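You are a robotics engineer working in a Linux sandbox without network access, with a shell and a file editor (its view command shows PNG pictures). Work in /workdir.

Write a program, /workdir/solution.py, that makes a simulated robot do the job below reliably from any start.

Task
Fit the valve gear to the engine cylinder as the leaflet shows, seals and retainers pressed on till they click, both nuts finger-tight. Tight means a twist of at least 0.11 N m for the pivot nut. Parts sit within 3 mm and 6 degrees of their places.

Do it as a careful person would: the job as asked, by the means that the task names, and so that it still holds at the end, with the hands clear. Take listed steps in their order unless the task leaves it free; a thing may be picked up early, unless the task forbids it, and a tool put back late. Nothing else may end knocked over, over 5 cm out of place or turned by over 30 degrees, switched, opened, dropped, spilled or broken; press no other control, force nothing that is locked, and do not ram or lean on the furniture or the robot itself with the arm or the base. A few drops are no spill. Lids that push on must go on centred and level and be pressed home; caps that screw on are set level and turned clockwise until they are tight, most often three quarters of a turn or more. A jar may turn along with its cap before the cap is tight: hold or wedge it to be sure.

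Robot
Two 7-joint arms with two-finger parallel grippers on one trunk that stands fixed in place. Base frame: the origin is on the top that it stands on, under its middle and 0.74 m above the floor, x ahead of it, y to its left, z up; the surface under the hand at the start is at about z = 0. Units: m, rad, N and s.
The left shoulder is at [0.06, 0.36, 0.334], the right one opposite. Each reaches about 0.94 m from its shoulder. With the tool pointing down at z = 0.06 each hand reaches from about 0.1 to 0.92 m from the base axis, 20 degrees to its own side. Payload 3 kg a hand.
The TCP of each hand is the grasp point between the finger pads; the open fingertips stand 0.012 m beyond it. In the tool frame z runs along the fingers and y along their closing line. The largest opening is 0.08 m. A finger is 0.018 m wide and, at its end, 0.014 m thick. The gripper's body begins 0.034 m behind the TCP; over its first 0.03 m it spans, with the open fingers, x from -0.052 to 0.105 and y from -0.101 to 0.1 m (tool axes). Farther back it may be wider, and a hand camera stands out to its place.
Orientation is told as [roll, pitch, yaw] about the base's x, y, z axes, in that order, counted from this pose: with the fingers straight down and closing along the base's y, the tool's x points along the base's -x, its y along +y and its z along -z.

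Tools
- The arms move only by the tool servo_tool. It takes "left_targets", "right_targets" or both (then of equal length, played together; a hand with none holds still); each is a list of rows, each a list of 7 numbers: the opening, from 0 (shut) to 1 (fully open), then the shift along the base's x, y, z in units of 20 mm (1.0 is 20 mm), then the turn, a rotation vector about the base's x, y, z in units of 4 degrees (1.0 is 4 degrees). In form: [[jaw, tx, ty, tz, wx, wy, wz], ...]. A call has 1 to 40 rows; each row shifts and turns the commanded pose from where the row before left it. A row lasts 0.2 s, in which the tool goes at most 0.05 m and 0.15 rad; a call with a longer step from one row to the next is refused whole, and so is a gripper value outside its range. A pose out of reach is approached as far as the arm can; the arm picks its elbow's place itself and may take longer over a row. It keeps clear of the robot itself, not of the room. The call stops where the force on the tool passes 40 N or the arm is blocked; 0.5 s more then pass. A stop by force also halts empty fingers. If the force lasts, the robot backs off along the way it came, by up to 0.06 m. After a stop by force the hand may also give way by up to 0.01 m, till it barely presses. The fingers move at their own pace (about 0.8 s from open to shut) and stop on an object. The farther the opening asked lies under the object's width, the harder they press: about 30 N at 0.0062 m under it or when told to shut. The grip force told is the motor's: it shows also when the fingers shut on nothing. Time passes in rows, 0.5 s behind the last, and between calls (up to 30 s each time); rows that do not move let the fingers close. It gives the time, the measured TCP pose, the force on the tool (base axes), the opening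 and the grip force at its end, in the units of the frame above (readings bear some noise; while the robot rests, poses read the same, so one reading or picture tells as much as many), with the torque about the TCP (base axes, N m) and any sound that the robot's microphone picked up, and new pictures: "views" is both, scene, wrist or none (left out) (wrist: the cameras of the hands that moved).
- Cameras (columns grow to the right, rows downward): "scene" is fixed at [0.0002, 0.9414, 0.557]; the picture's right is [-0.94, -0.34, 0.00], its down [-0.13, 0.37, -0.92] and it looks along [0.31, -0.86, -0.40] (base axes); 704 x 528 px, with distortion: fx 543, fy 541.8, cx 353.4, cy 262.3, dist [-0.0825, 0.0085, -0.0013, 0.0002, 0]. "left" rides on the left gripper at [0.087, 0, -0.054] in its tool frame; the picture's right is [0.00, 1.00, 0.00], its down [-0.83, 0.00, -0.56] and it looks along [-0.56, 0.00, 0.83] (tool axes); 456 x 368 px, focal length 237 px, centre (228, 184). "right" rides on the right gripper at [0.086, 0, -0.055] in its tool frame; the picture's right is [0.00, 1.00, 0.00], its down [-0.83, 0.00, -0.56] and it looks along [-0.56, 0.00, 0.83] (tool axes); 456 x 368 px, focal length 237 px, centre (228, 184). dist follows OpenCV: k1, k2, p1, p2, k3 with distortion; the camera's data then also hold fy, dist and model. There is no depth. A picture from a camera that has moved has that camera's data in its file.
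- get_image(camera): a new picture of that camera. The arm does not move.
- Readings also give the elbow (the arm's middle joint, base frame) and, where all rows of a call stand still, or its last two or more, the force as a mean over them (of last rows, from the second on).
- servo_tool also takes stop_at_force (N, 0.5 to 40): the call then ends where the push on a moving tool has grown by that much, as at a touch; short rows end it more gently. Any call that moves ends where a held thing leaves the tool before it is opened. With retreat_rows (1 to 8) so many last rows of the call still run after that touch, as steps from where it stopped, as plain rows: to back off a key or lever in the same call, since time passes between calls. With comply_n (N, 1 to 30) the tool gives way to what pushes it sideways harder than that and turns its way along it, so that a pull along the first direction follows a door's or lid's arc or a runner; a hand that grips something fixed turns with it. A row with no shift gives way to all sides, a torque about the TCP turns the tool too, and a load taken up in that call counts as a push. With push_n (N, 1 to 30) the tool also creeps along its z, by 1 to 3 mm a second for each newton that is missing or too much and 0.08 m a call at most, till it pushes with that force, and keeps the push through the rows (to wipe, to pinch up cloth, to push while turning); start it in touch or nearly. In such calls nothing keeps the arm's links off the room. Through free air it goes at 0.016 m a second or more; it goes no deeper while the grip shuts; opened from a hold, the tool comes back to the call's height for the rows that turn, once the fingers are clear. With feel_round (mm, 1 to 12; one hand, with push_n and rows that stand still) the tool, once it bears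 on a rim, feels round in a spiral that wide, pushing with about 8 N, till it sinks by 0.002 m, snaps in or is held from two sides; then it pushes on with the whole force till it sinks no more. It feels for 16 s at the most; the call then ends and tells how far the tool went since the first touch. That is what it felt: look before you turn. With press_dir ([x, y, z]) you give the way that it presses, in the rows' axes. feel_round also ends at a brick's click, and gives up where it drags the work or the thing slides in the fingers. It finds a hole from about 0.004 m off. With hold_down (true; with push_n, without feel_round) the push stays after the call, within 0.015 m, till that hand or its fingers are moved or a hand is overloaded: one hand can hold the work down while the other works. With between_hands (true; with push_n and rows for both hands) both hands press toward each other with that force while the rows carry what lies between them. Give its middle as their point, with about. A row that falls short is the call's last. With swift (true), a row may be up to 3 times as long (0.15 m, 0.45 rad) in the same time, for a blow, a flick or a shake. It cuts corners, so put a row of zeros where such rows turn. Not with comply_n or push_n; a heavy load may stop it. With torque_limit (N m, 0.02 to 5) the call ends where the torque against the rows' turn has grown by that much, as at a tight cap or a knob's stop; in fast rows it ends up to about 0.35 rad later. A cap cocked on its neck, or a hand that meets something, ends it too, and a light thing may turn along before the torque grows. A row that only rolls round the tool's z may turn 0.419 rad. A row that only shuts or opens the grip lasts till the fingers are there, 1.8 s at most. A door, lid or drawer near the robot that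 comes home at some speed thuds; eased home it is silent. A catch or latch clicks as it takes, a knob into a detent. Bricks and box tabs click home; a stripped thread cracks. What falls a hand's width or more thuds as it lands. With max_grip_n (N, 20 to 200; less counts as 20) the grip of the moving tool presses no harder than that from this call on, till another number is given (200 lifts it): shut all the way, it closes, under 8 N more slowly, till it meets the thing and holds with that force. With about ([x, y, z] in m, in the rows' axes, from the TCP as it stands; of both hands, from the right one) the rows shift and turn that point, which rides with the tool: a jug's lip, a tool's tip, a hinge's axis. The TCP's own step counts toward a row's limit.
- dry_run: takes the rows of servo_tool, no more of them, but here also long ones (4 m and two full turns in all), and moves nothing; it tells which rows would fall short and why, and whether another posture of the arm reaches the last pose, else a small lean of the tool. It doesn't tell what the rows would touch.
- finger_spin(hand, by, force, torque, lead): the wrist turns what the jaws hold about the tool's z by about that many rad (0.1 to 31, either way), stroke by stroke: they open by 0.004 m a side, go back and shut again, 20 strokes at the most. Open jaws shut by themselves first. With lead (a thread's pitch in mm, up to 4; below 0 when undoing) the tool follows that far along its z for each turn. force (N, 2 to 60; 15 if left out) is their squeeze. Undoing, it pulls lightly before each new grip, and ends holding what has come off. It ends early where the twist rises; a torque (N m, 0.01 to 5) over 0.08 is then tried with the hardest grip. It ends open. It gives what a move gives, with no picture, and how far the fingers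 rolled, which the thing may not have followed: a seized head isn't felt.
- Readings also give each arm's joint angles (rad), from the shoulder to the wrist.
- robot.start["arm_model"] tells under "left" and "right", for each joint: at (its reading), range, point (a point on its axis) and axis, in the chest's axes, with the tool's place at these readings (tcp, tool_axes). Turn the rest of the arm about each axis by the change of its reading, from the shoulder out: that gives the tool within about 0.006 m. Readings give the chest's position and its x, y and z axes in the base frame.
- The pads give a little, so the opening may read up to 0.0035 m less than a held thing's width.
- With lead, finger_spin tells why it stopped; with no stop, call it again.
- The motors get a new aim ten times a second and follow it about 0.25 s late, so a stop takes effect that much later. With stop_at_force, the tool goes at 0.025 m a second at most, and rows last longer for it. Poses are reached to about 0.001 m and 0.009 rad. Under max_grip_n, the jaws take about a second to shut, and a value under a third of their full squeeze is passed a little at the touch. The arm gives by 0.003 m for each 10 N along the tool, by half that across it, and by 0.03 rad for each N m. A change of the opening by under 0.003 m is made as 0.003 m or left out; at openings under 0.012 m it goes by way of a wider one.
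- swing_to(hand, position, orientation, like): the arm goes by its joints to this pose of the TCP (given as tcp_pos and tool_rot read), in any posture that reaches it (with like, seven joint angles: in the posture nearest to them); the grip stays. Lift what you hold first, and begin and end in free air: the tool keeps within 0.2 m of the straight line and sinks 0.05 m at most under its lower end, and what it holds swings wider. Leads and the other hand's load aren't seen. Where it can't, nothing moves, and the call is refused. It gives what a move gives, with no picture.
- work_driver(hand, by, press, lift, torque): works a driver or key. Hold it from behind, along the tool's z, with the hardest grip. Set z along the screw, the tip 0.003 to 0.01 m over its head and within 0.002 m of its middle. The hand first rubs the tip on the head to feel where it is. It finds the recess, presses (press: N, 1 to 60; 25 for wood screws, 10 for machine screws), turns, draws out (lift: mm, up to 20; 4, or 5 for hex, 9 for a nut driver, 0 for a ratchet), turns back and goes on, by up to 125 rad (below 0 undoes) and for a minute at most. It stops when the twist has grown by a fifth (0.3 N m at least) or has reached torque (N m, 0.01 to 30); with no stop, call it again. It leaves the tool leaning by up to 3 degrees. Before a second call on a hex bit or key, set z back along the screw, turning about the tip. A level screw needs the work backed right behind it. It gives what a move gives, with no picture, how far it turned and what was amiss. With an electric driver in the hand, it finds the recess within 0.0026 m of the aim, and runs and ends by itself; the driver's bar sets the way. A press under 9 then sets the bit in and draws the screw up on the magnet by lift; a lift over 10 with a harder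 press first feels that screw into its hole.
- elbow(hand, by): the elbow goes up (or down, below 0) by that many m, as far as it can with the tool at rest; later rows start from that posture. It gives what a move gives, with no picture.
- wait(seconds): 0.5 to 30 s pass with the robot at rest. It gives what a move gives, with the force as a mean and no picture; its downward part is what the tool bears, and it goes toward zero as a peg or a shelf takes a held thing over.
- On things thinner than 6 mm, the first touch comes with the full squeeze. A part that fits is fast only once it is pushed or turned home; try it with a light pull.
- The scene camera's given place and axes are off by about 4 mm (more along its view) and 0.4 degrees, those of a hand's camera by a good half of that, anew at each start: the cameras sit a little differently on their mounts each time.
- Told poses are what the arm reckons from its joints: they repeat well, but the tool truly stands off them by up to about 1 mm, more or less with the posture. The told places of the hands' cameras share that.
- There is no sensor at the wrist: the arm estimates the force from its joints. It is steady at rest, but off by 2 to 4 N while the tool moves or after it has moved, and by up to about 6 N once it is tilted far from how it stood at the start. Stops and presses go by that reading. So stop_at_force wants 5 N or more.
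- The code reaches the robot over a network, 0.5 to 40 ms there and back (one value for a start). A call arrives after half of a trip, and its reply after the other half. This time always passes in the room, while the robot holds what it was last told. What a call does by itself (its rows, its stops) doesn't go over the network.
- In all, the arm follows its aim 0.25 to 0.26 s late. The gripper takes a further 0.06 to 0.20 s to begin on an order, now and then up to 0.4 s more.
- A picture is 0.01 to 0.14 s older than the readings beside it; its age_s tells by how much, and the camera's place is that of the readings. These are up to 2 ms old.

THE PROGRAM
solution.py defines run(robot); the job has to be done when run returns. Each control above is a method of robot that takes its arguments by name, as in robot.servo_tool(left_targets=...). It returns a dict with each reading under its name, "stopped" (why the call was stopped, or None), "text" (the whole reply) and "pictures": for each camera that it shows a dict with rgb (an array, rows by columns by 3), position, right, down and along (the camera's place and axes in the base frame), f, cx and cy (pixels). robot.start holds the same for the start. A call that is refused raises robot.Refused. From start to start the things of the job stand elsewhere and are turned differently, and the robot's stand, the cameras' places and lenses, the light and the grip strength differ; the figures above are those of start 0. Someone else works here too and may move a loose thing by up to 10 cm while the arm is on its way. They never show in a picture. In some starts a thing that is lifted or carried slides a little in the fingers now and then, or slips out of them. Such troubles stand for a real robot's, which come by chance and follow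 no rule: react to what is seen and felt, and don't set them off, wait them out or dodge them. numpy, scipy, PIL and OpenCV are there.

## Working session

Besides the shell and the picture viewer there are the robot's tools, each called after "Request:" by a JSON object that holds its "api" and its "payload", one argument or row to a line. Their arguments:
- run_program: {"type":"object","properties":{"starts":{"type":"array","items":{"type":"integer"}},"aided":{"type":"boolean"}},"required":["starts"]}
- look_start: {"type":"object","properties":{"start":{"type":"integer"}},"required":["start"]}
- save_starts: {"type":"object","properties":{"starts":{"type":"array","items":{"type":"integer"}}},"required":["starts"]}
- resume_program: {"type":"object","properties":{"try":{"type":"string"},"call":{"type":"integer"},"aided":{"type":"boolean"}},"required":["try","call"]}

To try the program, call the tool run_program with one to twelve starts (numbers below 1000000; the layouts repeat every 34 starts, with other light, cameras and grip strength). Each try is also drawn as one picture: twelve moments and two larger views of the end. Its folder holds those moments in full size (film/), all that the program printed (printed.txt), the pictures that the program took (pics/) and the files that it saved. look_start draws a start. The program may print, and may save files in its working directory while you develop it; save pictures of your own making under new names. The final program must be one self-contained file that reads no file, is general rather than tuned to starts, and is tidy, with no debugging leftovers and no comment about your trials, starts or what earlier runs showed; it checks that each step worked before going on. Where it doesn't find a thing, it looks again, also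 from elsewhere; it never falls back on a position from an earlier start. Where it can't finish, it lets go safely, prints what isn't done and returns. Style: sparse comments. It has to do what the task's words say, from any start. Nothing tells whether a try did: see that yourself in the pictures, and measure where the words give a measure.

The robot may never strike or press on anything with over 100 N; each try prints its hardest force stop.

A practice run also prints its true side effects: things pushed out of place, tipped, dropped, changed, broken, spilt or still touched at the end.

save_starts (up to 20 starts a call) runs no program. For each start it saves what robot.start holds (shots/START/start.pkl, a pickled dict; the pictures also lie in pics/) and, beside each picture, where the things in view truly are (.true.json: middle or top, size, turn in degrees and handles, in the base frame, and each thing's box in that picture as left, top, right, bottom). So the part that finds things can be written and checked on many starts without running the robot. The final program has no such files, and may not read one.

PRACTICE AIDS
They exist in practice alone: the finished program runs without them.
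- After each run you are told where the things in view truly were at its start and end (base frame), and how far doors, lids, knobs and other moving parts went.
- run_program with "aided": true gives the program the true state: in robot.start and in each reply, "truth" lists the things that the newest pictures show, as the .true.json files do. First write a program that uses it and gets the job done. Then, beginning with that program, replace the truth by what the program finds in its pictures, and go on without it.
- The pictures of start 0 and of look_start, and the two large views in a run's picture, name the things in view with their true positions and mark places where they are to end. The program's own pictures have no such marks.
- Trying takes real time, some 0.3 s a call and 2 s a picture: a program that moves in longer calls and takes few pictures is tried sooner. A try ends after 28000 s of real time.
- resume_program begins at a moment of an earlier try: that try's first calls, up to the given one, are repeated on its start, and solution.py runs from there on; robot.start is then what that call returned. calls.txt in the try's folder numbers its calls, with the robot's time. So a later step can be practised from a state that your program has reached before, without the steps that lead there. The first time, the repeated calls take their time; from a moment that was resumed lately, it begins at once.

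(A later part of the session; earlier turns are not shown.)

```bash
cd /workdir && cat src/30_view.py src/35_body.py src/37_parts.py
```

```text
class View:
    """One picture of a hand's camera."""

    def __init__(self, picture, arm):
        self.arm, self.opening = arm, arm.opening
        self.told = camera_pose(picture)
        self.tool = self.told @ arm.mount.inverse()
        self.rgb = picture["rgb"].astype(np.float32)
        self.size = np.array(self.rgb.shape[1::-1])
        self.focal = np.array([picture["f"], picture.get("fy", picture["f"])])
        self.centre = np.array([picture["cx"], picture["cy"]]) - 0.5
        if picture.get("dist") is not None:
            lens = np.c_[np.r_[np.diag(self.focal), [[0, 0]]], np.r_[self.centre, 1]]
            self.rgb = cv2.undistort(self.rgb, lens, np.array(picture["dist"], float))
        self.smooth = cv2.GaussianBlur(self.rgb, (0, 0), 0.6)
        self.clear = np.ones(self.rgb.shape[:2], np.float32)
        for side in (1, -1):
            for piece in FINGER:
                self.cover(self.tool((piece + (0, self.opening / 2, 0)) * (1, side, 1)))

    @property
    def camera(self):
        return self.told @ self.arm.fix

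    def pixels(self, local):
        return self.centre + self.focal * local[..., :2] / np.maximum(local[..., 2:], 1e-3)

    def project(self, points):
        return self.pixels(self.camera.inverse()(points))

    def on_plane(self, pixels, z):
        camera = self.camera
        flat = (np.asarray(pixels) - self.centre) / self.focal
        rays = np.concatenate([flat, np.ones_like(flat[..., :1])], -1) @ camera.R.T
        return camera.p + rays * ((z - camera.p[2]) / np.minimum(rays[..., 2:], -1e-3))

    def cover(self, corners, mask=None, margin=3):
        """Marks what lies behind a convex solid as out of sight."""
        mask = self.clear if mask is None else mask
        hull = cv2.convexHull(np.clip(self.project(corners), -5000, 5000).round().astype(np.int32))
        cv2.fillConvexPoly(mask, hull, 0)
        cv2.polylines(mask, [hull], True, 0, 2 * margin)

    def sees(self, pixels, mask=None):
        inside = np.all((pixels > 3) & (pixels < self.size - 4), -1)
        return inside & (sample(self.clear if mask is None else mask, pixels) > 0.99)

    def trace(self, rows, placed):
        """Pixels and outward normals of edge rows; placed is the thing in the camera's frame."""
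        pixels = self.pixels(placed(rows[:, :3]))
        along = unit(self.pixels(placed(rows[:, :3] + 1e-4 * rows[:, 3:6])) - pixels)
        normals = np.c_[along[:, 1], -along[:, 0]]
        outward = self.pixels(placed(rows[:, :3] + 1e-4 * rows[:, 6:9])) - pixels
        return pixels, normals * np.where(np.sum(normals * outward, 1) < 0, -1, 1)[:, None]

    def nearest_edges(self, pixels, normals, signs, reach):
        """Offsets along the normals to the likeliest edge within reach, with weights."""
        steps = np.arange(-reach - 1.5, reach + 1.6, 0.5)
        lines = pixels[:, None] + normals[:, None] * steps[:, None]
        along = np.c_[normals[:, 1], -normals[:, 0]][:, None]
        profile = sum(sample(self.smooth, lines + k * along) for k in (-0.8, 0, 0.8)) / 3
        slope = profile[:, 2:] - profile[:, :-2]
        strength = np.where(signs[:, None] == 0, norm(slope) / np.sqrt(3),
                            np.maximum(signs[:, None] * slope.mean(-1), 0))
        before, middle, after = strength[:, :-2], strength[:, 1:-1], strength[:, 2:]
        steps = steps[2:-2]
        peaks = (middle >= before) & (middle > after)
        merit = peaks * middle / (middle + 12) * np.exp(-0.7 * (steps / reach) ** 2)
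        best = np.arange(len(pixels)), merit.argmax(1)
        bend = np.minimum(before[best] - 2 * middle[best] + after[best], -1e-6)
        offset = steps[best[1]] + 0.5 * np.clip(0.5 * (before[best] - after[best]) / bend, -1, 1)
        return offset, peaks[best] * middle[best] ** 2 / (middle[best] ** 2 + 5 ** 2)


def camera_pose(picture):
    axes = np.c_[picture["right"], picture["down"], picture["along"]]
    return Pose(picture["position"], Rotation.from_matrix(axes).as_matrix())


def sample(image, pixels):
    flat = np.clip(np.asarray(pixels, np.float32).reshape(-1, 2), -1e4, 1e4)
    padded = np.zeros((-(-max(len(flat), 1) // 512) * 512, 2), np.float32)
    padded[:len(flat)] = flat
    values = cv2.remap(image, padded.reshape(-1, 512, 2), None, cv2.INTER_LINEAR,
                       borderMode=cv2.BORDER_REPLICATE)
    values = values.reshape(-1, *image.shape[2:])[:len(flat)]
    return values.reshape(*np.shape(pixels)[:-1], *image.shape[2:])


def fit_edges(shape, views, place, guess, spread, reaches=(5, 3, 2, 1.5, 1.5), held=False,
              prior=None):
    """Moves a shape till its edges lie on those of the pictures.

    place(values, view) is the shape's pose in that camera's frame; spread is how far the values
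    may be off the prior. Gives the values and the share of edges met in each picture.
    """
    values, spread = np.array(guess, float), np.array(spread, float)
    prior = values.copy() if prior is None else np.array(prior, float)
    for reach in reaches:
        matches = []
        for view in views:
            placed = place(values, view)
            rows = shape.edges(placed.inverse().p)
            pixels, normals = view.trace(rows, placed)
            seen = view.sees(pixels, np.ones_like(view.clear) if held else None)
            rows, pixels, normals = rows[seen], pixels[seen], normals[seen]
            offset, weight = view.nearest_edges(pixels, normals, rows[:, 9], reach)
            matches.append((view, rows[:, :3], normals, np.sum(pixels * normals, 1) + offset, weight))

        def misses(trial):
            return [np.sum(view.pixels(place(trial, view)(points)) * normals, 1) - target
                    for view, points, normals, target, _ in matches]

        weights = np.concatenate([match[4] for match in matches])
        error = np.concatenate(misses(values))
        slopes = np.column_stack([(np.concatenate(misses(values + 1e-3 * step)) - error) / 1e-3
                                  for step in np.diag(spread)])
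        change = np.zeros(len(values))
        for _ in range(5):
            trust = weights / (1 + ((error + slopes @ change) / (0.3 * reach)) ** 2) ** 2
            change = -np.linalg.solve(slopes.T @ (trust[:, None] * slopes) + np.eye(len(values)),
                                      slopes.T @ (trust * error) + (values - prior) / spread)
        values += change * spread
    support = [np.sum(match[4] * (np.abs(miss) < 0.8)) / max(len(miss), 20)
               for match, miss in zip(matches, misses(values))]
    return values, np.array(support)




def balls(points, radius):
    points = np.reshape(points, (-1, 3))
    return np.c_[points, np.broadcast_to(radius, len(points))]


def chain(start, end, radius, pitch):
    return balls(np.linspace(start, end, int(norm(np.subtract(end, start)) / pitch) + 2), radius)


def crate(low, high, pitch=8):
    """Balls over the sides and the top of a box that is given in mm."""
    low, high = np.array(low) * MM, np.array(high) * MM
    ticks = [np.linspace(a, b, int((b - a) / MM / pitch) + 2) for a, b in zip(low, high)]
    points = np.stack(np.meshgrid(*ticks), -1).reshape(-1, 3)
    return balls(points[np.any(points == high, 1) | np.any(points[:, :2] == low[:2], 1)], MM)


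def moved(solid, pose):
    return np.c_[pose(solid[:, :3]), solid[:, 3]]


# Rounded boxes in the tool's frame (mm): the core's low corner, its high corner and the rounding.
FINGER_BOXES = np.array([(-8, 1, -6, 8, 13, 11, 1), (-8, 9, -14, 8, 19, -6, 2),
                         (-9, 12, -24, 9, 25, -16, 2), (-9, 6, -40, 9, 25, -27, 2)]) * MM
HAND_BOXES = np.array([(-14, -98, -107, 14, 98, -38, 5), (-17, 0, -107, 17, 92, -75, 5),
                       (-20, -50, -107, 20, 50, -66, 6), (-51, -17, -80, 0, 17, -46, 1),
                       (94, 0, -66, 94, 0, -66, 18.5), (55, 0, -82, 78, 0, -76, 7),
                       (25, 0, -93, 55, 0, -86, 7), (0, 0, -260, 0, 0, -125, 44),
                       (-16, 0, -146, 16, 82, -130, 12)]) * MM


@functools.lru_cache(64)
def hand_boxes(opening):
    finger = FINGER_BOXES + np.array([0, 1, 0, 0, 1, 0, 0]) * opening / 2
    boxes = np.r_[finger, finger * (1, -1, 1, 1, -1, 1, 1), HAND_BOXES]
    return (boxes[:, :3] + boxes[:, 3:6]) / 2, np.abs(boxes[:, 3:6] - boxes[:, :3]) / 2, boxes[:, 6]


def hand_gap(tool, opening, solid):
    """The least distance from a hand to the balls, up to 0.03 m."""
    local = (solid[:, :3] - tool.p) @ tool.R
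    near = np.all(np.abs(local - (0.03, 0, -0.145)) < (0.115, 0.135, 0.19) + solid[:, 3:], 1)
    middles, halves, rounding = hand_boxes(opening)
    beyond = np.maximum(np.abs(local[near, None] - middles) - halves, 0)
    gaps = np.sqrt(np.einsum("ijk,ijk->ij", beyond, beyond)) - rounding - solid[near, 3:]
    return gaps.min(initial=0.03)


def hand_depth(axes, opening):
    """How far the fingers, and how far the rest of the hand, reach down below the TCP."""
    middles, halves, rounding = hand_boxes(opening)
    depths = halves @ np.abs(axes[2]) - middles @ axes[2] + rounding
    return depths[:8].max(), depths[8:].max()


class Body:
    """The kinematics of one arm."""

    def __init__(self, start, name, tool):
        model = start["arm_model"][name]
        chest = Pose(start["chest position"], np.transpose(start["chest axes"]))
        self.at, self.tool = np.array(model["at"]), tool
        self.low, self.high = np.transpose(model["range"])
        self.points, self.axes = chest(model["point"]), np.array(model["axis"]) @ chest.R.T
        self.crosses = np.array([np.cross(np.eye(3), axis) for axis in unit(self.axes)])
        self.shoulder = self.points[1]
        foot = self.shoulder * (1, 1, 0)
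        self.stand = np.r_[chain(foot, foot + 0.26 * UP, 0.058, 0.015), balls(foot, 0.072),
                           moved(crate((-155, -96, 0), (15, 96, 16), 12), Pose(foot)),
                           moved(crate((-135, -66, 0), (0, 66, 95), 12), Pose(foot))]

    def forward(self, joints):
        """The tool's pose, with a point on each joint's axis and that axis."""
        angles = (joints - self.at)[:, None, None]
        turns = np.eye(3) + np.sin(angles) * self.crosses \
            + (1 - np.cos(angles)) * (self.crosses @ self.crosses)
        shift, axes, points, lines = np.zeros(3), np.eye(3), [], []
        for point, line, rotation in zip(self.points, self.axes, turns):
            points.append(shift + axes @ point)
            lines.append(axes @ line)
            axes = axes @ rotation
            shift = points[-1] - axes @ point
        return Pose(shift, axes) @ self.tool, np.array(points), np.array(lines)

    def slack(self, joints):
        return np.minimum(joints - self.low, self.high - joints)

    def solve(self, goal, joints, ease=0.0, rounds=12):
        """Joint angles for the pose, or None; ease draws them away from their ends."""
        for count in range(rounds):
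            tool, points, lines = self.forward(joints)
            error = np.r_[goal.p - tool.p, 0.3 * turn_of(goal.R @ tool.R.T)]
            easing = ease if count < rounds - 8 else 0.0
            if not easing and norm(error) < 0.001:
                return joints
            slopes = np.c_[np.cross(lines, tool.p - points), 0.3 * lines].T
            inverse = slopes.T @ np.linalg.inv(slopes @ slopes.T + 2e-4 * np.eye(6))
            wish = easing * ((0.3 / (joints - self.low + 0.1)) ** 2
                             - (0.3 / (self.high - joints + 0.1)) ** 2
                             - joints * (0, 0, 0.1, 0, 0.1, 0, 0))
            change = inverse @ error + np.linalg.svd(slopes)[2][6] * np.clip(np.linalg.svd(slopes)[2][6] @ wish, -0.15, 0.15)
            change *= min(1, 0.5 / max(np.abs(change).max(), 1e-9))
            joints = np.clip(joints + change, self.low + 0.02, self.high - 0.02)
        return None

    def postures(self, goal):
        """Postures for the pose: with the elbow up, then with it swung out to either side."""
        offset = goal.p - self.shoulder
        for seed in ((0, -0.2, 0, 2.2, 0, 1.2, 0), (1.1, -1.1, -1.45, 2.85, -1.3, 1.1, 0),
                     (-1.1, -1.1, 1.45, 2.85, 1.3, 1.1, 0)):
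            joints = np.array(seed)
            joints[0] += np.arctan2(offset[1], offset[0]) * np.sign(self.axes[0, 2])
            tool, _, lines = self.forward(joints)
            middle = (self.low[6] + self.high[6]) / 2
            joints[6] = middle + wrap((goal.yaw - tool.yaw) * np.sign(lines[6, 2]) - middle)
            joints = self.solve(goal, np.clip(joints, self.low, self.high), 0.7, 20)
            if joints is not None:
                yield joints

    def route(self, poses, solid):
        """A posture at the first pose from which the arm gets through them all, and its strain."""
        best = None, np.inf
        for joints in self.postures(poses[-1]):
            slack = 0.3
            for pose in poses[::-1]:
                joints = self.solve(pose, joints)
                if joints is None or self.links_gap(joints, solid) < 0.005:
                    break
                slack = min(slack, self.slack(joints).min())
            else:
                strain = (0.3 - slack) / 0.3 + 0.2 * abs(joints[2])
                if slack > 0.04 and strain < best[1]:
                    best = joints, strain
            if best[1] < 0.3:
                break
        return best

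    def forearm(self, points, lines):
        wrist, back, side = points[4], lines[4], lines[5]
        return np.r_[chain(wrist - 0.005 * side, wrist + 0.075 * side, 0.053, 0.025),
                     chain(wrist + 0.075 * side, wrist + 0.06 * side + 0.2 * back, 0.04, 0.03),
                     chain(wrist, wrist + 0.2 * back, 0.045, 0.03),
                     chain(wrist + 0.2 * back, wrist + 0.31 * back, 0.06, 0.03),
                     chain(points[3] - 0.06 * lines[3], points[3] + 0.06 * lines[3], 0.062, 0.03)]

    def upper_arm(self, points, lines):
        return np.r_[chain(points[1] - 0.07 * lines[1], points[1] + 0.07 * lines[1], 0.06, 0.025),
                     chain(points[1], points[2], 0.062, 0.03)]

    def solid(self, joints):
        tool, points, lines = self.forward(joints)
        hand = np.r_[chain((0, -0.075, -0.075), (0, 0.075, -0.075), 0.06, 0.035),
                     balls([(0.09, 0, -0.07), (0, -0.04, -0.01), (0, 0.04, -0.01)], 0.035),
                     chain((0, 0, -0.15), (0, 0, -0.26), 0.055, 0.04)]
        return np.r_[self.stand, self.upper_arm(points, lines), self.forearm(points, lines),
                     moved(hand, tool)]

    def links_gap(self, joints, solid):
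        """The least distance from the forearm to the balls, or from the hand to the shoulder."""
        tool, points, lines = self.forward(joints)
        links = self.forearm(points, lines)
        solid = solid[solid[:, 2] + solid[:, 3] > np.min(links[:, 2] - links[:, 3]) - 0.03]
        gaps = cdist(links[:, :3], solid[:, :3]) - links[:, 3:] - solid[:, 3]
        return gaps.min(initial=hand_gap(tool, WIDEST, self.upper_arm(points, lines)))


class Kind:
    """A sort of part, with its foot at the origin. Sizes are given in mm.

    It is gripped with the TCP at hold above its foot, and goes on the post at seat: its foot meets
    the post at the height entry and ends at the height rest. It looks the same after a turn by
    period (0: after any turn), and can be fitted with the hand leaning by any of leans.
    """

    def __init__(self, name, shape, solid, size, hold, seat, entry, rest, period=0.0, leans=(0.0,)):
        self.name, self.shape, self.solid, self.period, self.leans = name, shape, solid, period, leans
        self.width, self.height = np.array(size) * MM
        self.hold, self.seat, self.entry, self.rest = np.array([hold, seat, entry, rest]) * MM

    def place(self, side, height=None):
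        return Pose((self.seat, side * MM, self.rest if height is None else height))


def column(radius, height):
    return chain((0, 0, radius * MM / 2), (0, 0, (height - 0.7 * radius) * MM), radius * MM, 0.004)


def seal_shape():
    shape = Shape().ring(0, 0, 11, 6.4).ring(0, 0, 11, 3.3).ring(0, 0, 6.5, 6.4).ring(0, 0, 0, 7.5)
    return shape.wall(0, 0, 1, 5.5, 7.5).wall(0, 0, 7.5, 10, 6.4).post(0, 0, 0, 6.5, 7.5).post(0, 0, 0, 11, 6.4)


def spring_shape():
    shape = Shape().ring(0, 0, 31.5, 12).ring(0, 0, 1.5, 12, 1).wall(0, 0, 3, 30, 11.8, 1)
    return shape.post(0, 0, 0, 31.5, 12)


def retainer_shape():
    shape = Shape().ring(0, 0, 9, 12.5).ring(0, 0, 9, 3.5, 1).ring(0, 0, 3.5, 12.5)
    return shape.wall(0, 0, 4.5, 8, 12.5).post(0, 0, 3.5, 9, 12.5)


def rod_shape():
    shape = Shape().wall(0, 0, 2, 127, 3, pitch=4).ring(0, 0, 129, 3).ring(0, 0, 0, 3)
    return shape.post(0, 0, 0, 129, 3)


def rocker_shape():
    half = [(33, 5), (11, 9), (-28, 9), (-31.5, 7.5), (-33, 4)]
    top = half + [(x, -y) for x, y in half[::-1]]
    shape = Shape().outline(top, 12, pitch=2.5).ring(0, 0, 12, 4.6, 1).ring(-25, 0, 12, 6)
    return shape.prism(top, 8, 12)


def nut_shape():
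    corners = [(9.2 * np.cos(angle), 9.2 * np.sin(angle)) for angle in np.radians(range(0, 360, 60))]
    shape = Shape().outline(corners, 16, pitch=2).outline(corners, 0, 1, 2).ring(0, 0, 16, 4, 1)
    for corner in corners:
        shape.line((*corner, 0), (*corner, 16), pitch=3)
    return shape.prism(corners, 0, 16)


ANY_LEAN = (0.0, 0.25, -0.3, 0.5)
SEAL = Kind("seal", seal_shape(), column(7.5, 11), (15, 11), 14, VALVE, 151, 111)
SPRING = Kind("spring", spring_shape(), column(12.5, 33), (24, 33), 32, VALVE, 151, DECK)
RETAINER = Kind("retainer", retainer_shape(), crate((-9, -9, 0), (9, 9, 6), 4) + (0, 0, 0, 0.003),
                (25, 9), 14, VALVE, 151, 134)
ROD = Kind("push rod", rod_shape(), column(3, 129), (6, 129), 122, HOLE, DECK, 20, leans=ANY_LEAN)
ROCKER = Kind("rocker arm", rocker_shape(), crate((-32, -8, 0), (32, 8, 13), 5), (18, 15), 15, STUD,
              167, 148, 2 * np.pi)
NUT = Kind("nut", nut_shape(), column(9, 16), (16, 16), 21, STUD, 167, 160, np.pi / 3)
KINDS = SEAL, SPRING, RETAINER, ROD, ROCKER, NUT

ENGINE_SOLID = np.vstack(
    [crate((-65, -70, 0), (65, 70, 11)), crate((-48, -49, 11), (48, 49, 110)),
     crate((-20, -57, 20), (58, 57, 97))]
    + [chain((x * MM, y * MM, 0.105), (x * MM, y * MM, top * MM), radius * MM, 0.004)
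       for y in SIDES for x, top, radius in ((STUD, 148, 5.4), (STUD, 163, 4), (VALVE, 148, 3.3))])
HOLDER_SOLID = crate((-29, -45, 0), (29, 45, 41))
# The leaflet's frame stands at the middle of its foot line, with x toward its back.
LEAFLET_SOLID = np.vstack([chain((0.577 * z, -0.215, z), (0.577 * z, 0.215, z), 0.004, 0.012)
                           for z in np.linspace(0, 0.265, 26)]
                          + [chain((0, y, 0), (0.17, y, z), 0.004, 0.012)
                             for y in (-0.2, 0.2) for z in np.linspace(0, 0.25, 12)])
TRUNK_SOLID = np.r_[chain((0, 0, 0), (0, 0, 0.04), 0.047, 0.01), crate((-90, -28, 60), (62, 28, 95), 10),
                    chain((0, 0, 0.09), (-0.05, 0, 0.7), 0.03, 0.02)]


class Thing:
    def __init__(self, kind, pose, merit=1.0):
        self.kind, self.pose, self.merit = kind, pose, merit

    @property
    def solid(self):
        return moved(self.kind.solid, self.pose)

    @property
    def middle(self):
        return self.pose((0, 0, self.kind.height / 2))
```

```bash
cd /workdir && cat src/40_arm.py src/45_sight.py src/50_plan.py src/60_job.py
```

```text
# Folded out to the arm's own side, with the shoulder's bulge turned away from the work.
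HOME = np.array([0.8, 0.0, -1.9, 1.9, 0.0, 1.24, -0.8])


class Arm:
    def __init__(self, robot, name):
        self.robot, self.name, self.jaw = robot, name, WIDEST
        self.read(robot.start)
        self.aim = self.pose
        self.mount = self.pose.inverse() @ camera_pose(robot.start["pictures"][name])
        self.fix, self.engine, self.load = Pose(), None, None
        self.body = Body(robot.start, name, self.pose)
        self.home = self.body.forward(HOME)[0]
        self.parked = self.body.solid(HOME)

    def read(self, reply):
        roll, pitch, yaw = reply[self.name + "_tool_rot"]
        self.pose = Pose(reply[self.name + "_tcp_pos"], attitude(yaw, pitch, roll))
        self.opening = reply[self.name + "_grip_width"]
        self.joints = np.array(reply[self.name + "_joint angles"])
        self.force = np.array(reply[self.name + "_force"])
        self.text, self.stopped = reply.get("text", ""), reply.get("stopped")

    def rows(self, poses):
        return [[self.jaw / WIDEST, *((after.p - before.p) / 0.02).tolist(),
                 *(turn_of(after.R @ before.R.T) / np.radians(4)).tolist()]
                for before, after in zip([self.aim, *poses], poses)]

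    def play(self, poses, **options):
        """Takes one row to each of the poses; tells whether the arm went through them all."""
        for first in range(0, len(poses), 40):
            batch = poses[first:first + 40]
            self.read(self.robot.servo_tool(**{self.name + "_targets": self.rows(batch)}, **options))
            strayed = self.stopped or "push_n" in options or norm(self.pose.p - batch[-1].p) > 0.01
            self.aim = self.pose if strayed else batch[-1]
            if self.stopped:
                return False
        return True

    def move(self, *targets, step=0.04, **options):
        poses = [self.aim]
        for target in targets:
            poses += between(poses[-1], target, step)
        return self.play(poses[1:], **options)

    def swing(self, pose, joints):
        angles = Rotation.from_matrix(pose.R @ FINGERS_DOWN).as_euler("xyz")
        self.read(self.robot.swing_to(hand=self.name, position=pose.p.tolist(),
                                      orientation=angles.tolist(), like=joints.tolist()))
        self.aim = pose if norm(self.pose.p - pose.p) < 0.005 else self.pose
        return not self.stopped

    def settle(self, pose):
        """Comes down on the pose, anew till the arm sticks close enough to it."""
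        aim = pose
        self.move(aim, step=0.005)
        for _ in range(5):
            miss = (pose.p - self.pose.p) * (1, 1, 0)
            if norm(miss) < 0.00035:
                break
            aim = aim.shifted(0.5 * miss)
            self.move(aim.raised(0.004), aim, step=0.002)

    def grip(self, width, **options):
        self.jaw = float(np.clip(width, 0, WIDEST))
        return self.play([self.aim], **options)

    def look(self):
        return View(self.robot.get_image(camera=self.name)["pictures"][self.name], self)


def sight_thing(thing, views, sway=0.004):
    """The pose of a thing that stands on the bench, refined, and how well each picture bears it out."""
    start, kind = thing.pose, thing.kind

    def pose(values):
        return Pose(start.p + values[:3], turn(0, 0, values[3]) @ start.R)

    spread = sway, sway, 0.001, 0.15 if kind.period else 1e-6
    fits = [fit_edges(kind.shape, views, lambda values, view: view.camera.inverse() @ pose(values),
                      (0, 0, 0, yaw), spread, (7, 5, 3, 2, 1.5, 1.5))
            for yaw in ((0, 0.35, -0.35) if kind is NUT else (0,))]
    values, support = max(fits, key=lambda fit: fit[1].sum())
    return pose(values), support


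def sight_load(kind, held, view, spread):
    """The pose of a held part in the tool's frame, refined, and how well the picture bears it out."""
    camera = (view.arm.mount @ view.arm.fix).inverse()

    def pose(values):
        return Pose.step(values) @ held

    values, support = fit_edges(kind.shape, [view], lambda values, _: camera @ pose(values),
                                np.zeros(6), spread, held=True)
    return pose(values), support[0]


def sight_engine(engine, views, fitted):
    def pose(values):
        return engine.shifted(values)

    values, support = fit_edges(engine_shape(fitted), views,
                                lambda values, view: view.camera.inverse() @ pose(values),
                                np.zeros(3), [0.0006] * 3, (3, 2, 1.5, 1.5))
    return pose(values), support


def calibrate(engine, views):
    """The camera's offset on its mount and the engine's pose, from several pictures of it."""
    values, support = fit_edges(
        ENGINE, views, lambda values, view: (view.told @ Pose.step(values)).inverse() @ Pose.flat(*values[6:]),
        np.r_[np.zeros(6), engine.p, engine.yaw], [0.003] * 3 + [0.005] * 5 + [0.003, 0.02],
        (10, 7, 5, 3, 2, 1.5, 1.5))
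    return Pose.step(values), Pose.flat(*values[6:]), support


TRAVEL_HEIGHT = 0.28
LEAST_GAP = 0.002


def crowding(gap):
    return 0.02 * (max(0.0, 0.012 - gap) / MM) ** 2


class Bench:
    """What is known of the things round the robot."""

    def __init__(self):
        self.engine = self.holder = self.leaflet = None
        self.loose, self.fitted = [], []

    def solid(self, but=None):
        pieces = [TRUNK_SOLID] + [thing.solid for thing in self.loose if thing is not but]
        pieces += [moved(kind.solid, self.engine @ kind.place(side)) for kind, side in self.fitted]
        pieces += [moved(solid, pose) for solid, pose in (
            (ENGINE_SOLID, self.engine), (HOLDER_SOLID, self.holder), (LEAFLET_SOLID, self.leaflet))
            if pose is not None]
        return np.vstack(pieces)


class Grasp:
    """A way to take a thing; held is the thing in the tool's frame once the fingers are shut."""

    def __init__(self, thing, yaw, lean, hold, cost, skew=0.0, offset=(0.0, 0.0), width=None):
        self.width = width or thing.kind.width
        self.opening = round(min(self.width + 0.012 + 2 * abs(offset[1]) + 0.04 * abs(skew), WIDEST), 3)
        axes = attitude(yaw, lean)
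        fingers, rest = hand_depth(axes, self.opening)
        height = max(hold - 0.012 + fingers, rest + 0.005 - thing.pose.p[2])
        turned = turn(0, 0, yaw + skew)
        self.tool = thing.pose @ Pose(turned @ (*offset, height), attitude(yaw + skew, lean))
        self.held = Pose((offset[0], 0, height), attitude(0, lean)).inverse()
        if thing.kind is ROCKER:
            self.held = self.held @ Pose.flat(0, 0, 0, -yaw)
        self.cost = cost + 2 * abs(lean) + 3 * abs(skew) + 40 * norm(np.array(offset))
        self.direct, self.arm, self.joints, self.path = False, None, None, None


def plain_grasps(thing):
    """Grasps in which the part can be fitted."""
    kind = thing.kind
    period = np.pi if kind is ROCKER else kind.period or np.pi / 12
    for yaw, lean in itertools.product(np.arange(0, 6.28, period), kind.leans):
        yield Grasp(thing, yaw, lean, kind.hold, 0.0)


def awkward_grasps(thing, count=2500):
    """Grasps that serve to bring a part out of a tight place."""
    kind, chance = thing.kind, np.random.default_rng(1)
    for _ in range(count):
        yaw, lean, skew = chance.uniform(0, 2 * np.pi), chance.uniform(-0.55, 0.85), 0.0
        along, across = chance.uniform(-1, 1, 2) * (chance.random(2) < 0.6)
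        width, reach = kind.width, 0.005
        if kind is ROCKER:
            quarter = chance.integers(4)
            yaw, skew = quarter * np.pi / 2, chance.uniform(-0.5, 0.5) * (0.3 if quarter % 2 else 1)
            width, reach = (0.066, 0.003) if quarter % 2 else (width, 0.022)
        elif kind is NUT:
            width = 0.018
        across *= max(WIDEST - 0.014 - width - 0.04 * abs(skew), 0) / 2
        yield Grasp(thing, yaw, lean, 0.0135 if across else kind.hold, 0.0, skew,
                    (along * reach, across), width)


def descent(tool, top, shift=(0.0, 0.0)):
    """Poses from the height top down to the tool's pose; higher up they stand off by the shift."""
    lifts = [lift for lift in (0.2, 0.14, 0.09, 0.06, 0.035, 0.015, 0.0) if tool.p[2] + lift < top - 0.02]
    return [tool.shifted(np.r_[np.clip((lift - 0.035) / 0.12, 0, 1) * np.array(shift), lift])
            for lift in [top - tool.p[2]] + lifts]


def travel_height(kind):
    return TRAVEL_HEIGHT + (0.05 if kind is ROD else 0.0)


class Planner:
    def __init__(self, bench, arms):
        self.bench, self.arms = bench, arms

    def other(self, arm):
        return self.arms[1 - self.arms.index(arm)]

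    def obstacles(self, arm, but=None):
        return np.r_[self.bench.solid(but), self.other(arm).parked]

    def route(self, arm, poses, opening, solid):
        """The posture to start from and the cost of going through the poses."""
        near_hand, gap = np.r_[solid, arm.body.stand], np.inf
        for pose in poses[::-1]:
            gap = min(gap, hand_gap(pose, opening, near_hand))
            if gap < LEAST_GAP:
                return None, np.inf
        joints, strain = arm.body.route(poses, solid)
        return joints, strain + crowding(gap)

    def fitting(self, arm, kind, side, held):
        """The best turn of a held part on its post, with the posture above it and the cost."""
        solid, options = self.obstacles(arm), []
        for yaw in (0.0,) if kind is ROCKER else (0.0, np.pi):
            tool = self.bench.engine @ kind.place(side) @ Pose.flat(0, 0, 0, yaw) @ held.inverse()
            joints, cost = arm.body.route(descent(tool, travel_height(kind)), solid)
            if abs(tool.R[2, 0]) > 0.1 and hand_gap(tool, kind.width + 0.005, solid) < 0:
                cost = np.inf
            options.append((yaw, joints, cost + 0.6 * (tool.R[0, 0] > 0)))
        return min(options, key=lambda option: option[2])

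    def roomy(self, thing, grasps):
        """The grasps that leave the hand room, each after the least that it can cost."""
        solid = np.vstack([self.bench.solid(thing)] + [arm.body.stand for arm in self.arms])
        solid = solid[norm(solid[:, :3] - thing.middle) < 0.33 + solid[:, 3]]
        options = []
        for grasp in grasps:
            if hand_gap(grasp.tool, grasp.opening, solid[::9]) > LEAST_GAP:
                gap = hand_gap(grasp.tool, grasp.opening, solid)
                if gap > LEAST_GAP:
                    eye = grasp.tool.raised(0.035)(self.arms[0].mount.p)
                    local = self.bench.engine.inverse()
                    grasp.cost += 3 * ENGINE.hides(local([thing.middle]), local(eye))[0]
                    options.append((grasp.cost + crowding(gap) + 0.1 * grasp.tool.R[0, 0], grasp))
        return sorted(options, key=lambda option: option[0])

    def direct_grasp(self, thing, side, busy):
        """The cheapest grasp in which the arm can go on to fit the part, or None."""
        options = self.roomy(thing, plain_grasps(thing))
        best, least, fittings = None, 3.5, {}
        for arm in sorted(self.arms, key=lambda arm: arm is not busy):
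            solid = self.obstacles(arm, thing)
            for bound, grasp in options:
                key = arm.name, *grasp.held.R.round(2).flat
                if key not in fittings:
                    fittings[key] = self.fitting(arm, thing.kind, side, grasp.held)[2]
                extra = fittings[key] + 0.3 * (arm is not busy)
                if bound + extra + 0.3 < least:
                    path = descent(grasp.tool, travel_height(thing.kind))
                    joints, cost = self.route(arm, path, grasp.opening, solid)
                    if grasp.cost + cost + extra < least:
                        best, least = grasp, grasp.cost + cost + extra
                        best.direct, best.arm, best.joints, best.path = True, arm, joints, path
        return best

    def any_grasp(self, thing):
        """The cheapest grasp that gets the part out, or None."""
        options = self.roomy(thing, itertools.chain(plain_grasps(thing), awkward_grasps(thing)))
        base = min((arm.body.shoulder for arm in self.arms), key=lambda at: norm(at - thing.middle))
        outward = unit((thing.middle - base) * (1, 1, 0))
        shifts = [(0, 0)] + [(0.11 * turn(0, 0, angle) @ outward)[:2] for angle in (0, 0.9, -0.9)]
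        solids = {arm: self.obstacles(arm, thing) for arm in self.arms}
        best, least = None, np.inf
        for bound, grasp in options[:30] + options[30::max(1, len(options) // 80)]:
            if bound + 0.5 > least:
                break
            for arm, solid in solids.items():
                if self.route(arm, [grasp.tool], grasp.opening, solid)[0] is None:
                    continue
                for shift in shifts:
                    path = descent(grasp.tool, travel_height(thing.kind), shift)
                    joints, cost = self.route(arm, path, grasp.opening, solid)
                    cost += grasp.cost + 3 * np.hypot(*shift)
                    if cost < least:
                        best, least = grasp, cost
                        best.arm, best.joints, best.path = arm, joints, path
                    if cost < bound + 0.8:
                        break
        return best


class Job:
    def __init__(self, robot):
        self.robot = robot
        self.arms = [Arm(robot, "left"), Arm(robot, "right")]
        self.bench = Bench()
        self.planner = Planner(self.bench, self.arms)
        self.busy = self.arms[0]

    def free_swing(self, arm, start, end, solid):
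        for share in np.linspace(0.08, 0.92, 12):
            joints = start + share * (end - start)
            tool = arm.body.forward(joints)[0]
            gaps = [hand_gap(tool, WIDEST, solid), arm.body.links_gap(joints, solid), tool.p[2] - 0.16]
            if arm.load:
                load = moved(arm.load.solid, tool)
                gaps.append(np.min(cdist(load[::3, :3], solid[:, :3]) - load[::3, 3:] - solid[:, 3]))
            if min(gaps) < 0.01:
                return False
        return True

    def travel(self, arm, pose, joints):
        """Swings the arm from free air to free air, once the other one is out of the way."""
        if arm is not self.busy:
            self.travel(self.busy, self.busy.home, HOME)
            self.busy = arm
        solid = self.planner.obstacles(arm)
        middle = (arm.joints + joints) / 2
        between_both = arm.body.forward(middle)[0]
        height = max(arm.pose.p[2], pose.p[2]) - between_both.p[2]
        detours = [arm.body.solve(between_both.raised(height + lift), middle, rounds=30)
                   for lift in (0.03, 0.1, 0.17)] + [HOME]
        for stops in [[joints]] + [[via, joints] for via in detours if via is not None]:
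            if all(self.free_swing(arm, start, end, solid) for start, end in zip([arm.joints] + stops, stops)):
                try:
                    for stop in stops:
                        if not arm.swing(pose if stop is joints else arm.body.forward(stop)[0], stop):
                            raise Trouble("the arm was stopped on its way")
                    return
                except self.robot.Refused as refusal:
                    say('refused', refusal)
                    continue
        raise Trouble("no free way for the arm")

    def calibrate(self, arm):
        engine, solid, views = self.bench.engine, self.planner.obstacles(arm), []
        arm.grip(WIDEST)
        for yaw, lean, roll in ((0, 0.5, 0), (-1, 0.1, 0), (0, 0.1, 0.3), (1, 0.1, 0), (0, 0, 0), (2, 0.1, 0), (-2, 0.1, 0)):
            for extra, back in itertools.product((0, 0.25, -0.25), (0, 0.03)):
                pose = engine @ Pose((0, 0, 0.225), attitude(yaw, lean + extra, roll))
                pose = pose.shifted(turn(0, 0, engine.yaw + yaw) @ (0.035 - back, 0, 0))
                joints, cost = self.planner.route(arm, [pose], WIDEST, solid)
                if cost < 1.0:
                    self.travel(arm, pose, joints)
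                    views.append(arm.look())
                    break
            if len(views) == 5:
                break
        arm.fix, arm.engine, support = calibrate(engine, views)
        say('calib', arm.name, arm.fix.p * 1000, turn_of(arm.fix.R) * 1000, (arm.engine.p - engine.p) * 1000, arm.engine.yaw * 1000, support)
        arm.move(arm.aim.raised(TRAVEL_HEIGHT - arm.aim.p[2]))

    def pick(self, thing, grasp):
        arm, kind, planned = grasp.arm, thing.kind, thing.pose
        arm.jaw = grasp.opening
        self.travel(arm, grasp.path[0], grasp.joints)
        views = []
        for pose in grasp.path[1:]:
            lift = pose.p[2] - grasp.tool.p[2]
            if lift < 0.03:
                break
            if abs(lift - 0.09) < 0.001 or abs(lift - 0.035) < 0.001:
                if not arm.move(thing.pose @ planned.inverse() @ pose):
                    raise Trouble("the hand met something")
                views.append(arm.look())
                thing.pose, support = sight_thing(thing, views)
                say(' see', (thing.pose.p - planned.p) * 1000, np.degrees(wrap(thing.pose.yaw - planned.yaw)), support)
            else:
                arm.move(thing.pose @ planned.inverse() @ pose)
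        tool = thing.pose @ planned.inverse() @ grasp.tool
        arm.move(tool.raised(0.008), step=0.005, stop_at_force=10)
        arm.move(tool, step=0.002, stop_at_force=10)
        views.append(arm.look())
        thing.pose, support = sight_thing(thing, views)
        slip = (arm.pose.inverse()(thing.pose.p) - grasp.held.p)
        say(' at', slip * 1000, support, arm.stopped)
        arm.grip(0)
        arm.load = Thing(kind, grasp.held.shifted(slip * (1, 0, 1)))
        arm.load.pose, support = sight_load(kind, arm.load.pose, arm.look(), (0.0007, 0.0005, 0.0002, 0.003, 0.005, 0.02))
        say(' held', arm.opening, arm.load.pose.p * 1000, turn_of(arm.load.pose.R @ grasp.held.R.T) * 1000, support, arm.text.split('gripper_force: ')[1 + 0][:5])
        self.bench.loose.remove(thing)
        if kind is ROD:
            arm.move(arm.aim.raised(0.045), step=0.01)
        arm.move(*[pose for pose in grasp.path[::-1] if pose.p[2] > arm.aim.p[2] + 0.02])

    def set_down(self, arm):
        """Stands the held part on a free spot from which it can be fitted."""
        kind, held = arm.load.kind, arm.load.pose
        solid = self.planner.obstacles(arm)
        everything = np.r_[solid, arm.body.stand]
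        low = everything[everything[:, 2] - everything[:, 3] < 0.04]
        tall = everything[(everything[:, 2] + everything[:, 3] > 0.045) & (everything[:, 2] < 0.2)]
        spots = self.bench.engine(block(range(-200, 141, 20), range(-340, 341, 20), (0,)))
        room = np.minimum(*[np.min(cdist(spots[:, :2], some[:, :2]) - some[:, 3], 1) * scale
                            for some, scale in ((low, 1 / 0.06), (tall, 1 / 0.13))])
        merit = np.minimum(room, 1.1) - 0.3 * norm(spots - arm.pose.p)
        merit -= 5 * np.maximum(0.33 - np.min([norm((spots - each.body.shoulder)[:, :2]) for each in self.arms], 0), 0)
        for spot in spots[np.argsort(-merit)[:40]]:
            for yaw in (0, 0.8, -0.8, 1.57, -1.57, np.pi):
                thing = Thing(kind, Pose.flat(*spot[:2], arm.engine.p[2], yaw))
                path = descent(thing.pose @ held.inverse(), TRAVEL_HEIGHT)
                joints, cost = self.planner.route(arm, path, arm.opening + 0.012, solid)
                if cost < 0.8 and all(self.planner.direct_grasp(thing, side, arm) for side in self.sides(kind)[:1]):
                    self.travel(arm, path[0], joints)
                    arm.move(path[-2])
                    arm.move(path[-1].raised(-0.0005), step=0.002, stop_at_force=7)
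                    arm.grip(arm.opening + 0.012)
                    arm.load = None
                    self.bench.loose.append(thing)
                    arm.move(path[-3], path[0])
                    say(' staged', spot)
                    return
        raise Trouble("no free spot on the bench")

    def sides(self, kind):
        return [side for side in SIDES if (kind, side) not in self.bench.fitted]

    def fit(self, arm, side):
        kind, engine = arm.load.kind, arm.engine
        yaw, joints, _ = self.planner.fitting(arm, kind, side, arm.load.pose)

        def tool(height):
            return engine @ kind.place(side, height) @ Pose.flat(0, 0, 0, yaw) @ arm.load.pose.inverse()

        top = tool(0).raised(travel_height(kind) - tool(0).p[2])
        self.travel(arm, top, joints)
        views = []
        for lift in (0.045, 0.012):
            arm.move(tool(kind.entry + lift))
            views.append(arm.look())
            views[-1].cover(views[-1].tool(arm.load.solid[:, :3]), margin=int(2200 * arm.load.solid[0, 3]) + 4)
        engine, support = sight_engine(engine, views, self.bench.fitted)
        before = arm.load.pose
        arm.load.pose, held = sight_load(kind, before, views[-1], (0.0007, 0.0005, 0.0002, 0.003, 0.005, 0.02))
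        say(' engine', (engine.p - arm.engine.p) * 1000, support, 'load', (arm.load.pose.p - before.p) * 1000, held)
        arm.settle(tool(kind.entry + 0.003))

        def report(what):
            foot = (engine @ kind.place(side, 0)).inverse()(arm.pose(arm.load.pose.p))
            say('  ', what, foot * 1000, arm.force, arm.opening, [line[:90] for line in extra(arm)])

        report('settled')
        offset = arm.aim.p - tool(kind.entry + 0.003).p
        if kind is NUT:
            arm.move(tool(kind.entry - 0.008).shifted(offset), step=0.001, stop_at_force=6)
            report('on')
            arm.look()
            for _ in range(3):
                arm.read(self.robot.finger_spin(hand=arm.name, by=31, force=15, torque=0.15, lead=1.25))
                report('spun')
                say(extra(arm))
                arm.aim, arm.jaw = arm.pose, arm.opening
                arm.look()
                if 'twist' in arm.text:
                    break
        else:
            arm.move(tool(kind.entry - 0.007).shifted(offset), step=0.001, stop_at_force=7)
            report('in')
            if arm.stopped:
                arm.play([arm.aim] * 2, push_n=10, feel_round=3)
                report('felt')
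                say(extra(arm))
            arm.move(arm.aim.raised(tool(kind.rest + 0.006).p[2] - arm.aim.p[2]), step=0.004, stop_at_force=12)
            report('down')
            arm.move(arm.aim.raised(tool(kind.rest - 0.006).p[2] - arm.aim.p[2]), step=0.001, stop_at_force=25 if kind in (SEAL, RETAINER) else 7)
            report('home')
            arm.look()
            arm.grip(kind.width + 0.005)
            report('open')
        arm.load = None
        self.bench.fitted.append((kind, side))
        arm.move(arm.aim.raised(0.04), step=0.01)
        arm.look()
        arm.move(top)

    def step(self, kind, side):
        for _ in range(3):
            things = [thing for thing in self.bench.loose if thing.kind is kind]
            for planning in (lambda thing: self.planner.direct_grasp(thing, side, self.busy), self.planner.any_grasp):
                plans = [(thing, planning(thing)) for thing in things]
                plans = [plan for plan in plans if plan[1]]
                if plans:
                    break
            thing, grasp = plans[0]
            say(kind.name, side, grasp.arm.name, grasp.direct, thing.pose.p * 1000, 'lean %.2f' % np.arcsin(grasp.tool.R[2, 0]))
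            self.pick(thing, grasp)
            if grasp.direct:
                return self.fit(grasp.arm, side)
            self.set_down(grasp.arm)
```

```bash
cd /workdir && cat tools/mk.sh tools/aid.py tools/rec.py tools/dev.py tools/plans.py tools/last.sh; echo ----; cat /tmp/body.py
```

```text
cd /workdir; cat src/*.py tools/aid.py tools/rec.py ${1:-/tmp/body.py} > solution.py; python3 -c "import ast;ast.parse(open('solution.py').read())"


NAMES={"valve stem seal":SEAL,"valve spring":SPRING,"spring retainer":RETAINER,"push rod":ROD,"rocker arm":ROCKER,"pivot nut":NUT}
def truth_thing(t):
    k=NAMES[t['name']]; yaw=np.radians(t['yaw']+(90 if k is ROCKER else 0))
    return Thing(k,Pose.flat(*t['centre'][:2],.006 if k is ROD else 0,yaw))
def truth_bench(T):
    T=list({(t['name'],*t['centre']):t for t in T}.values())
    rods=[t['centre'] for t in T if t['name']=='push rod']
    if len(rods)<2: return None
    b=Bench(); r=np.mean(rods,0)
    b.engine=Pose((r[0]-.08,r[1]+.2,0)); b.holder=Pose((r[0],r[1],0))
    for t in T:
        if t['name'] in NAMES: b.loose.append(truth_thing(t))
        if t['name']=='leaflet' and abs(t['centre'][1]-b.engine.p[1])<.45: b.leaflet=Pose.flat(*t['centre'][:2],0,np.radians(t['yaw']+90))@Pose((-.094,0,0))
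    return b


import pickle
class Recorder:
    def __init__(s, robot):
        s._r = robot; s.start = robot.start; s.Refused = robot.Refused; s.log = []; s.truth = robot.start.get('truth')
    def __getattr__(s, name):
        def call(**k):
            o = getattr(s._r, name)(**k); s.log.append((name, k, o))
            if o.get('truth'): s.truth = o['truth']
            return o
        return call
    def save(s): pickle.dump((s.start, s.log), open('rec.pkl', 'wb'))
np.set_printoptions(precision=2, suppress=True, linewidth=170)
_f = open('log.txt', 'w')
def say(*a): print(*a, file=_f, flush=True)
def extra(arm): return [l for l in arm.text.split('\n') if not l.startswith(('t:','left_','right_','chest','left joints','right joints','stopped: None'))]
import glob,pickle,json,os,sys
import numpy as np
src=''.join(open(f).read() for f in sorted(glob.glob('/workdir/src/*.py')))
exec(compile(src,'src','exec'),globals())
np.set_printoptions(precision=2,suppress=True,linewidth=170)
class FakeArm:
    def __init__(s,start,h):
        s.name=h; s.opening=.08; s.fix=Pose()
        tool=Pose(start[h+'_tcp_pos'],Rotation.from_euler('xyz',start[h+'_tool_rot']).as_matrix()@FINGERS_DOWN)
        s.mount=tool.inverse()@camera_pose(start['pictures'][h])
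def load(d):
    """views of an old-style log: returns arms, views by hand, truth"""
    n=int(d.rstrip('/').split('start')[-1]); st=pickle.load(open(f'/workdir/shots/{n}/start.pkl','rb'))
    arms={h:FakeArm(st,h) for h in('left','right')}; V={'left':[],'right':[]}; T={}
    for name,k,o in pickle.load(open(d+'/log.pkl','rb')):
        for h in arms:
            if h+'_grip_width' in o: arms[h].opening=o[h+'_grip_width']
        for h,p in o.get('pictures',{}).items():
            if h in V: V[h].append(View(p,arms[h])); V[h][-1].truth=o.get('truth')
        for t in o.get('truth',[]): T[(t['name'],*t['centre'])]=t
    return arms,V,list(T.values())
def engine_truth(T):
    r=np.mean([t['centre'] for t in T if t['name']=='push rod'],0); return np.array([r[0]-.08,r[1]+.2,0])
def draw(view,items,centre=None,half=90,sc=4,gam=1):
    """items: (shape, pose in camera)"""
    c=view.pixels(items[0][1](centre if centre is not None else [0,0,0])).astype(int)
    x0,y0=np.clip(c-half,0,view.size-2*half)
    im=(255*(view.rgb[y0:y0+2*half,x0:x0+2*half,::-1]/255)**gam).astype(np.uint8)
    im=cv2.resize(im,None,fx=sc,fy=sc,interpolation=cv2.INTER_CUBIC)
    for sh,pl in items:
        rows=sh.edges(pl.inverse().p); px=view.pixels(pl(rows[:,:3])); ok=view.sees(px)
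        for p,o in zip((px-[x0,y0]+.5)*sc-.5,ok): cv2.circle(im,tuple(np.int32(p*8)),8,(0,255,0) if o else (255,0,255),-1,cv2.LINE_AA,3)
    return im
def sheet(ims,cols,fn='/workdir/v/a.png'):
    ims=list(ims)
    while len(ims)%cols: ims.append(np.zeros_like(ims[0]))
    cv2.imwrite(fn,np.vstack([np.hstack(ims[i:i+cols]) for i in range(0,len(ims),cols)]))
DATA=sorted(glob.glob('/workdir/runs/008_*')+glob.glob('/workdir/runs/009_*'))
exec(open('/workdir/tools/aid.py').read())
class FakeRobot:
    def __init__(s,n): s.start=pickle.load(open(f'/workdir/shots/{n}/start.pkl','rb')) if isinstance(n,int) else n
def shot_truth(n): return [t for f in glob.glob(f'/workdir/shots/{n}/**/*.true.json',recursive=True) for t in (lambda j:j if isinstance(j,list) else j.get('things',j))(json.load(open(f)))]
def replay(d):
    """views of a Recorder log, with the arms' states"""
    st,log=pickle.load(open(d+'/rec.pkl','rb')); rb=FakeRobot(st); arms={h:Arm(rb,h) for h in('left','right')}; V=[]; T=st.get('truth')
    for i,(n,k,o) in enumerate(log):
        for h,a in arms.items():
            if h+'_tcp_pos' in o: a.read(o)
        for h,p in o.get('pictures',{}).items():
            if h in arms:
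                v=View(p,arms[h]); v.truth=o.get('truth'); v.state={h:(a.pose,a.joints) for h,a in arms.items()}; v.i=i; V.append(v)
    return arms,V,log
exec(open('/workdir/tools/dev.py').read())
import time
for n in map(int,sys.argv[1:]):
    rb=FakeRobot(n); arms=[Arm(rb,h) for h in('left','right')]
    b=truth_bench(shot_truth(n)); P=Planner(b,arms); s=''; t0=time.time()
    for k in KINDS:
        for side in SIDES:
            todo=[t for t in b.loose if t.kind is k]
            if not todo: continue
            G=[(P.direct_grasp(t,side,arms[1]),t) for t in todo]; G=[g for g in G if g[0]]
            if not G:
                G=[(P.any_grasp(t),t) for t in todo]; G=[g for g in G if g[0]]
            g,th=G[0] if G else (None,todo[0]); rel=np.int32((th.pose.p-b.engine.p)[:2]*1000)
            if g is None: s+=f' !!{k.name}{rel}'
            else:
                gap=min(hand_gap(p,g.opening,np.r_[P.obstacles(g.arm,th),g.arm.body.stand]) for p in g.path)
                if not g.direct or gap<.006: s+=f' {k.name[:4]}{rel}{g.arm.name[0]}{"D" if g.direct else "S"} gap{gap*1000:.0f} p{np.arcsin(g.tool.R[2,0]):.1f} o{g.opening*1000:.0f}'
            b.loose.remove(th); b.fitted.append((k,side))
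    print(n,'%.0fs'%(time.time()-t0),s,flush=True)
print(arms[0].home.p,arms[1].home.p)
ls -d /workdir/runs/* | tail -${1:-1} | head -1
----
def run(robot):
    robot=Recorder(robot); job=Job(robot); L,R=job.arms
    try:
        T=list(robot.start['truth'])
        R.swing(R.home,HOME)
        for c in((.33,.3,.5),(.33,-.05,.5)):
            P=Pose(c,attitude(0,.6)); P=P.shifted(-P.R@L.mount.p); job.travel(L,P,L.body.route([P],balls((9,9,9),0))[0]); L.look(); T+=robot.truth
        b=truth_bench(T); job.bench.__dict__.update(b.__dict__)
        say(len(b.loose))
        job.calibrate(L); job.calibrate(R)
        for kind in KINDS:
            for side in SIDES: job.step(kind,side)
        job.busy.look()
        job.travel(job.busy,job.busy.home,HOME)
    finally: robot.save()
```

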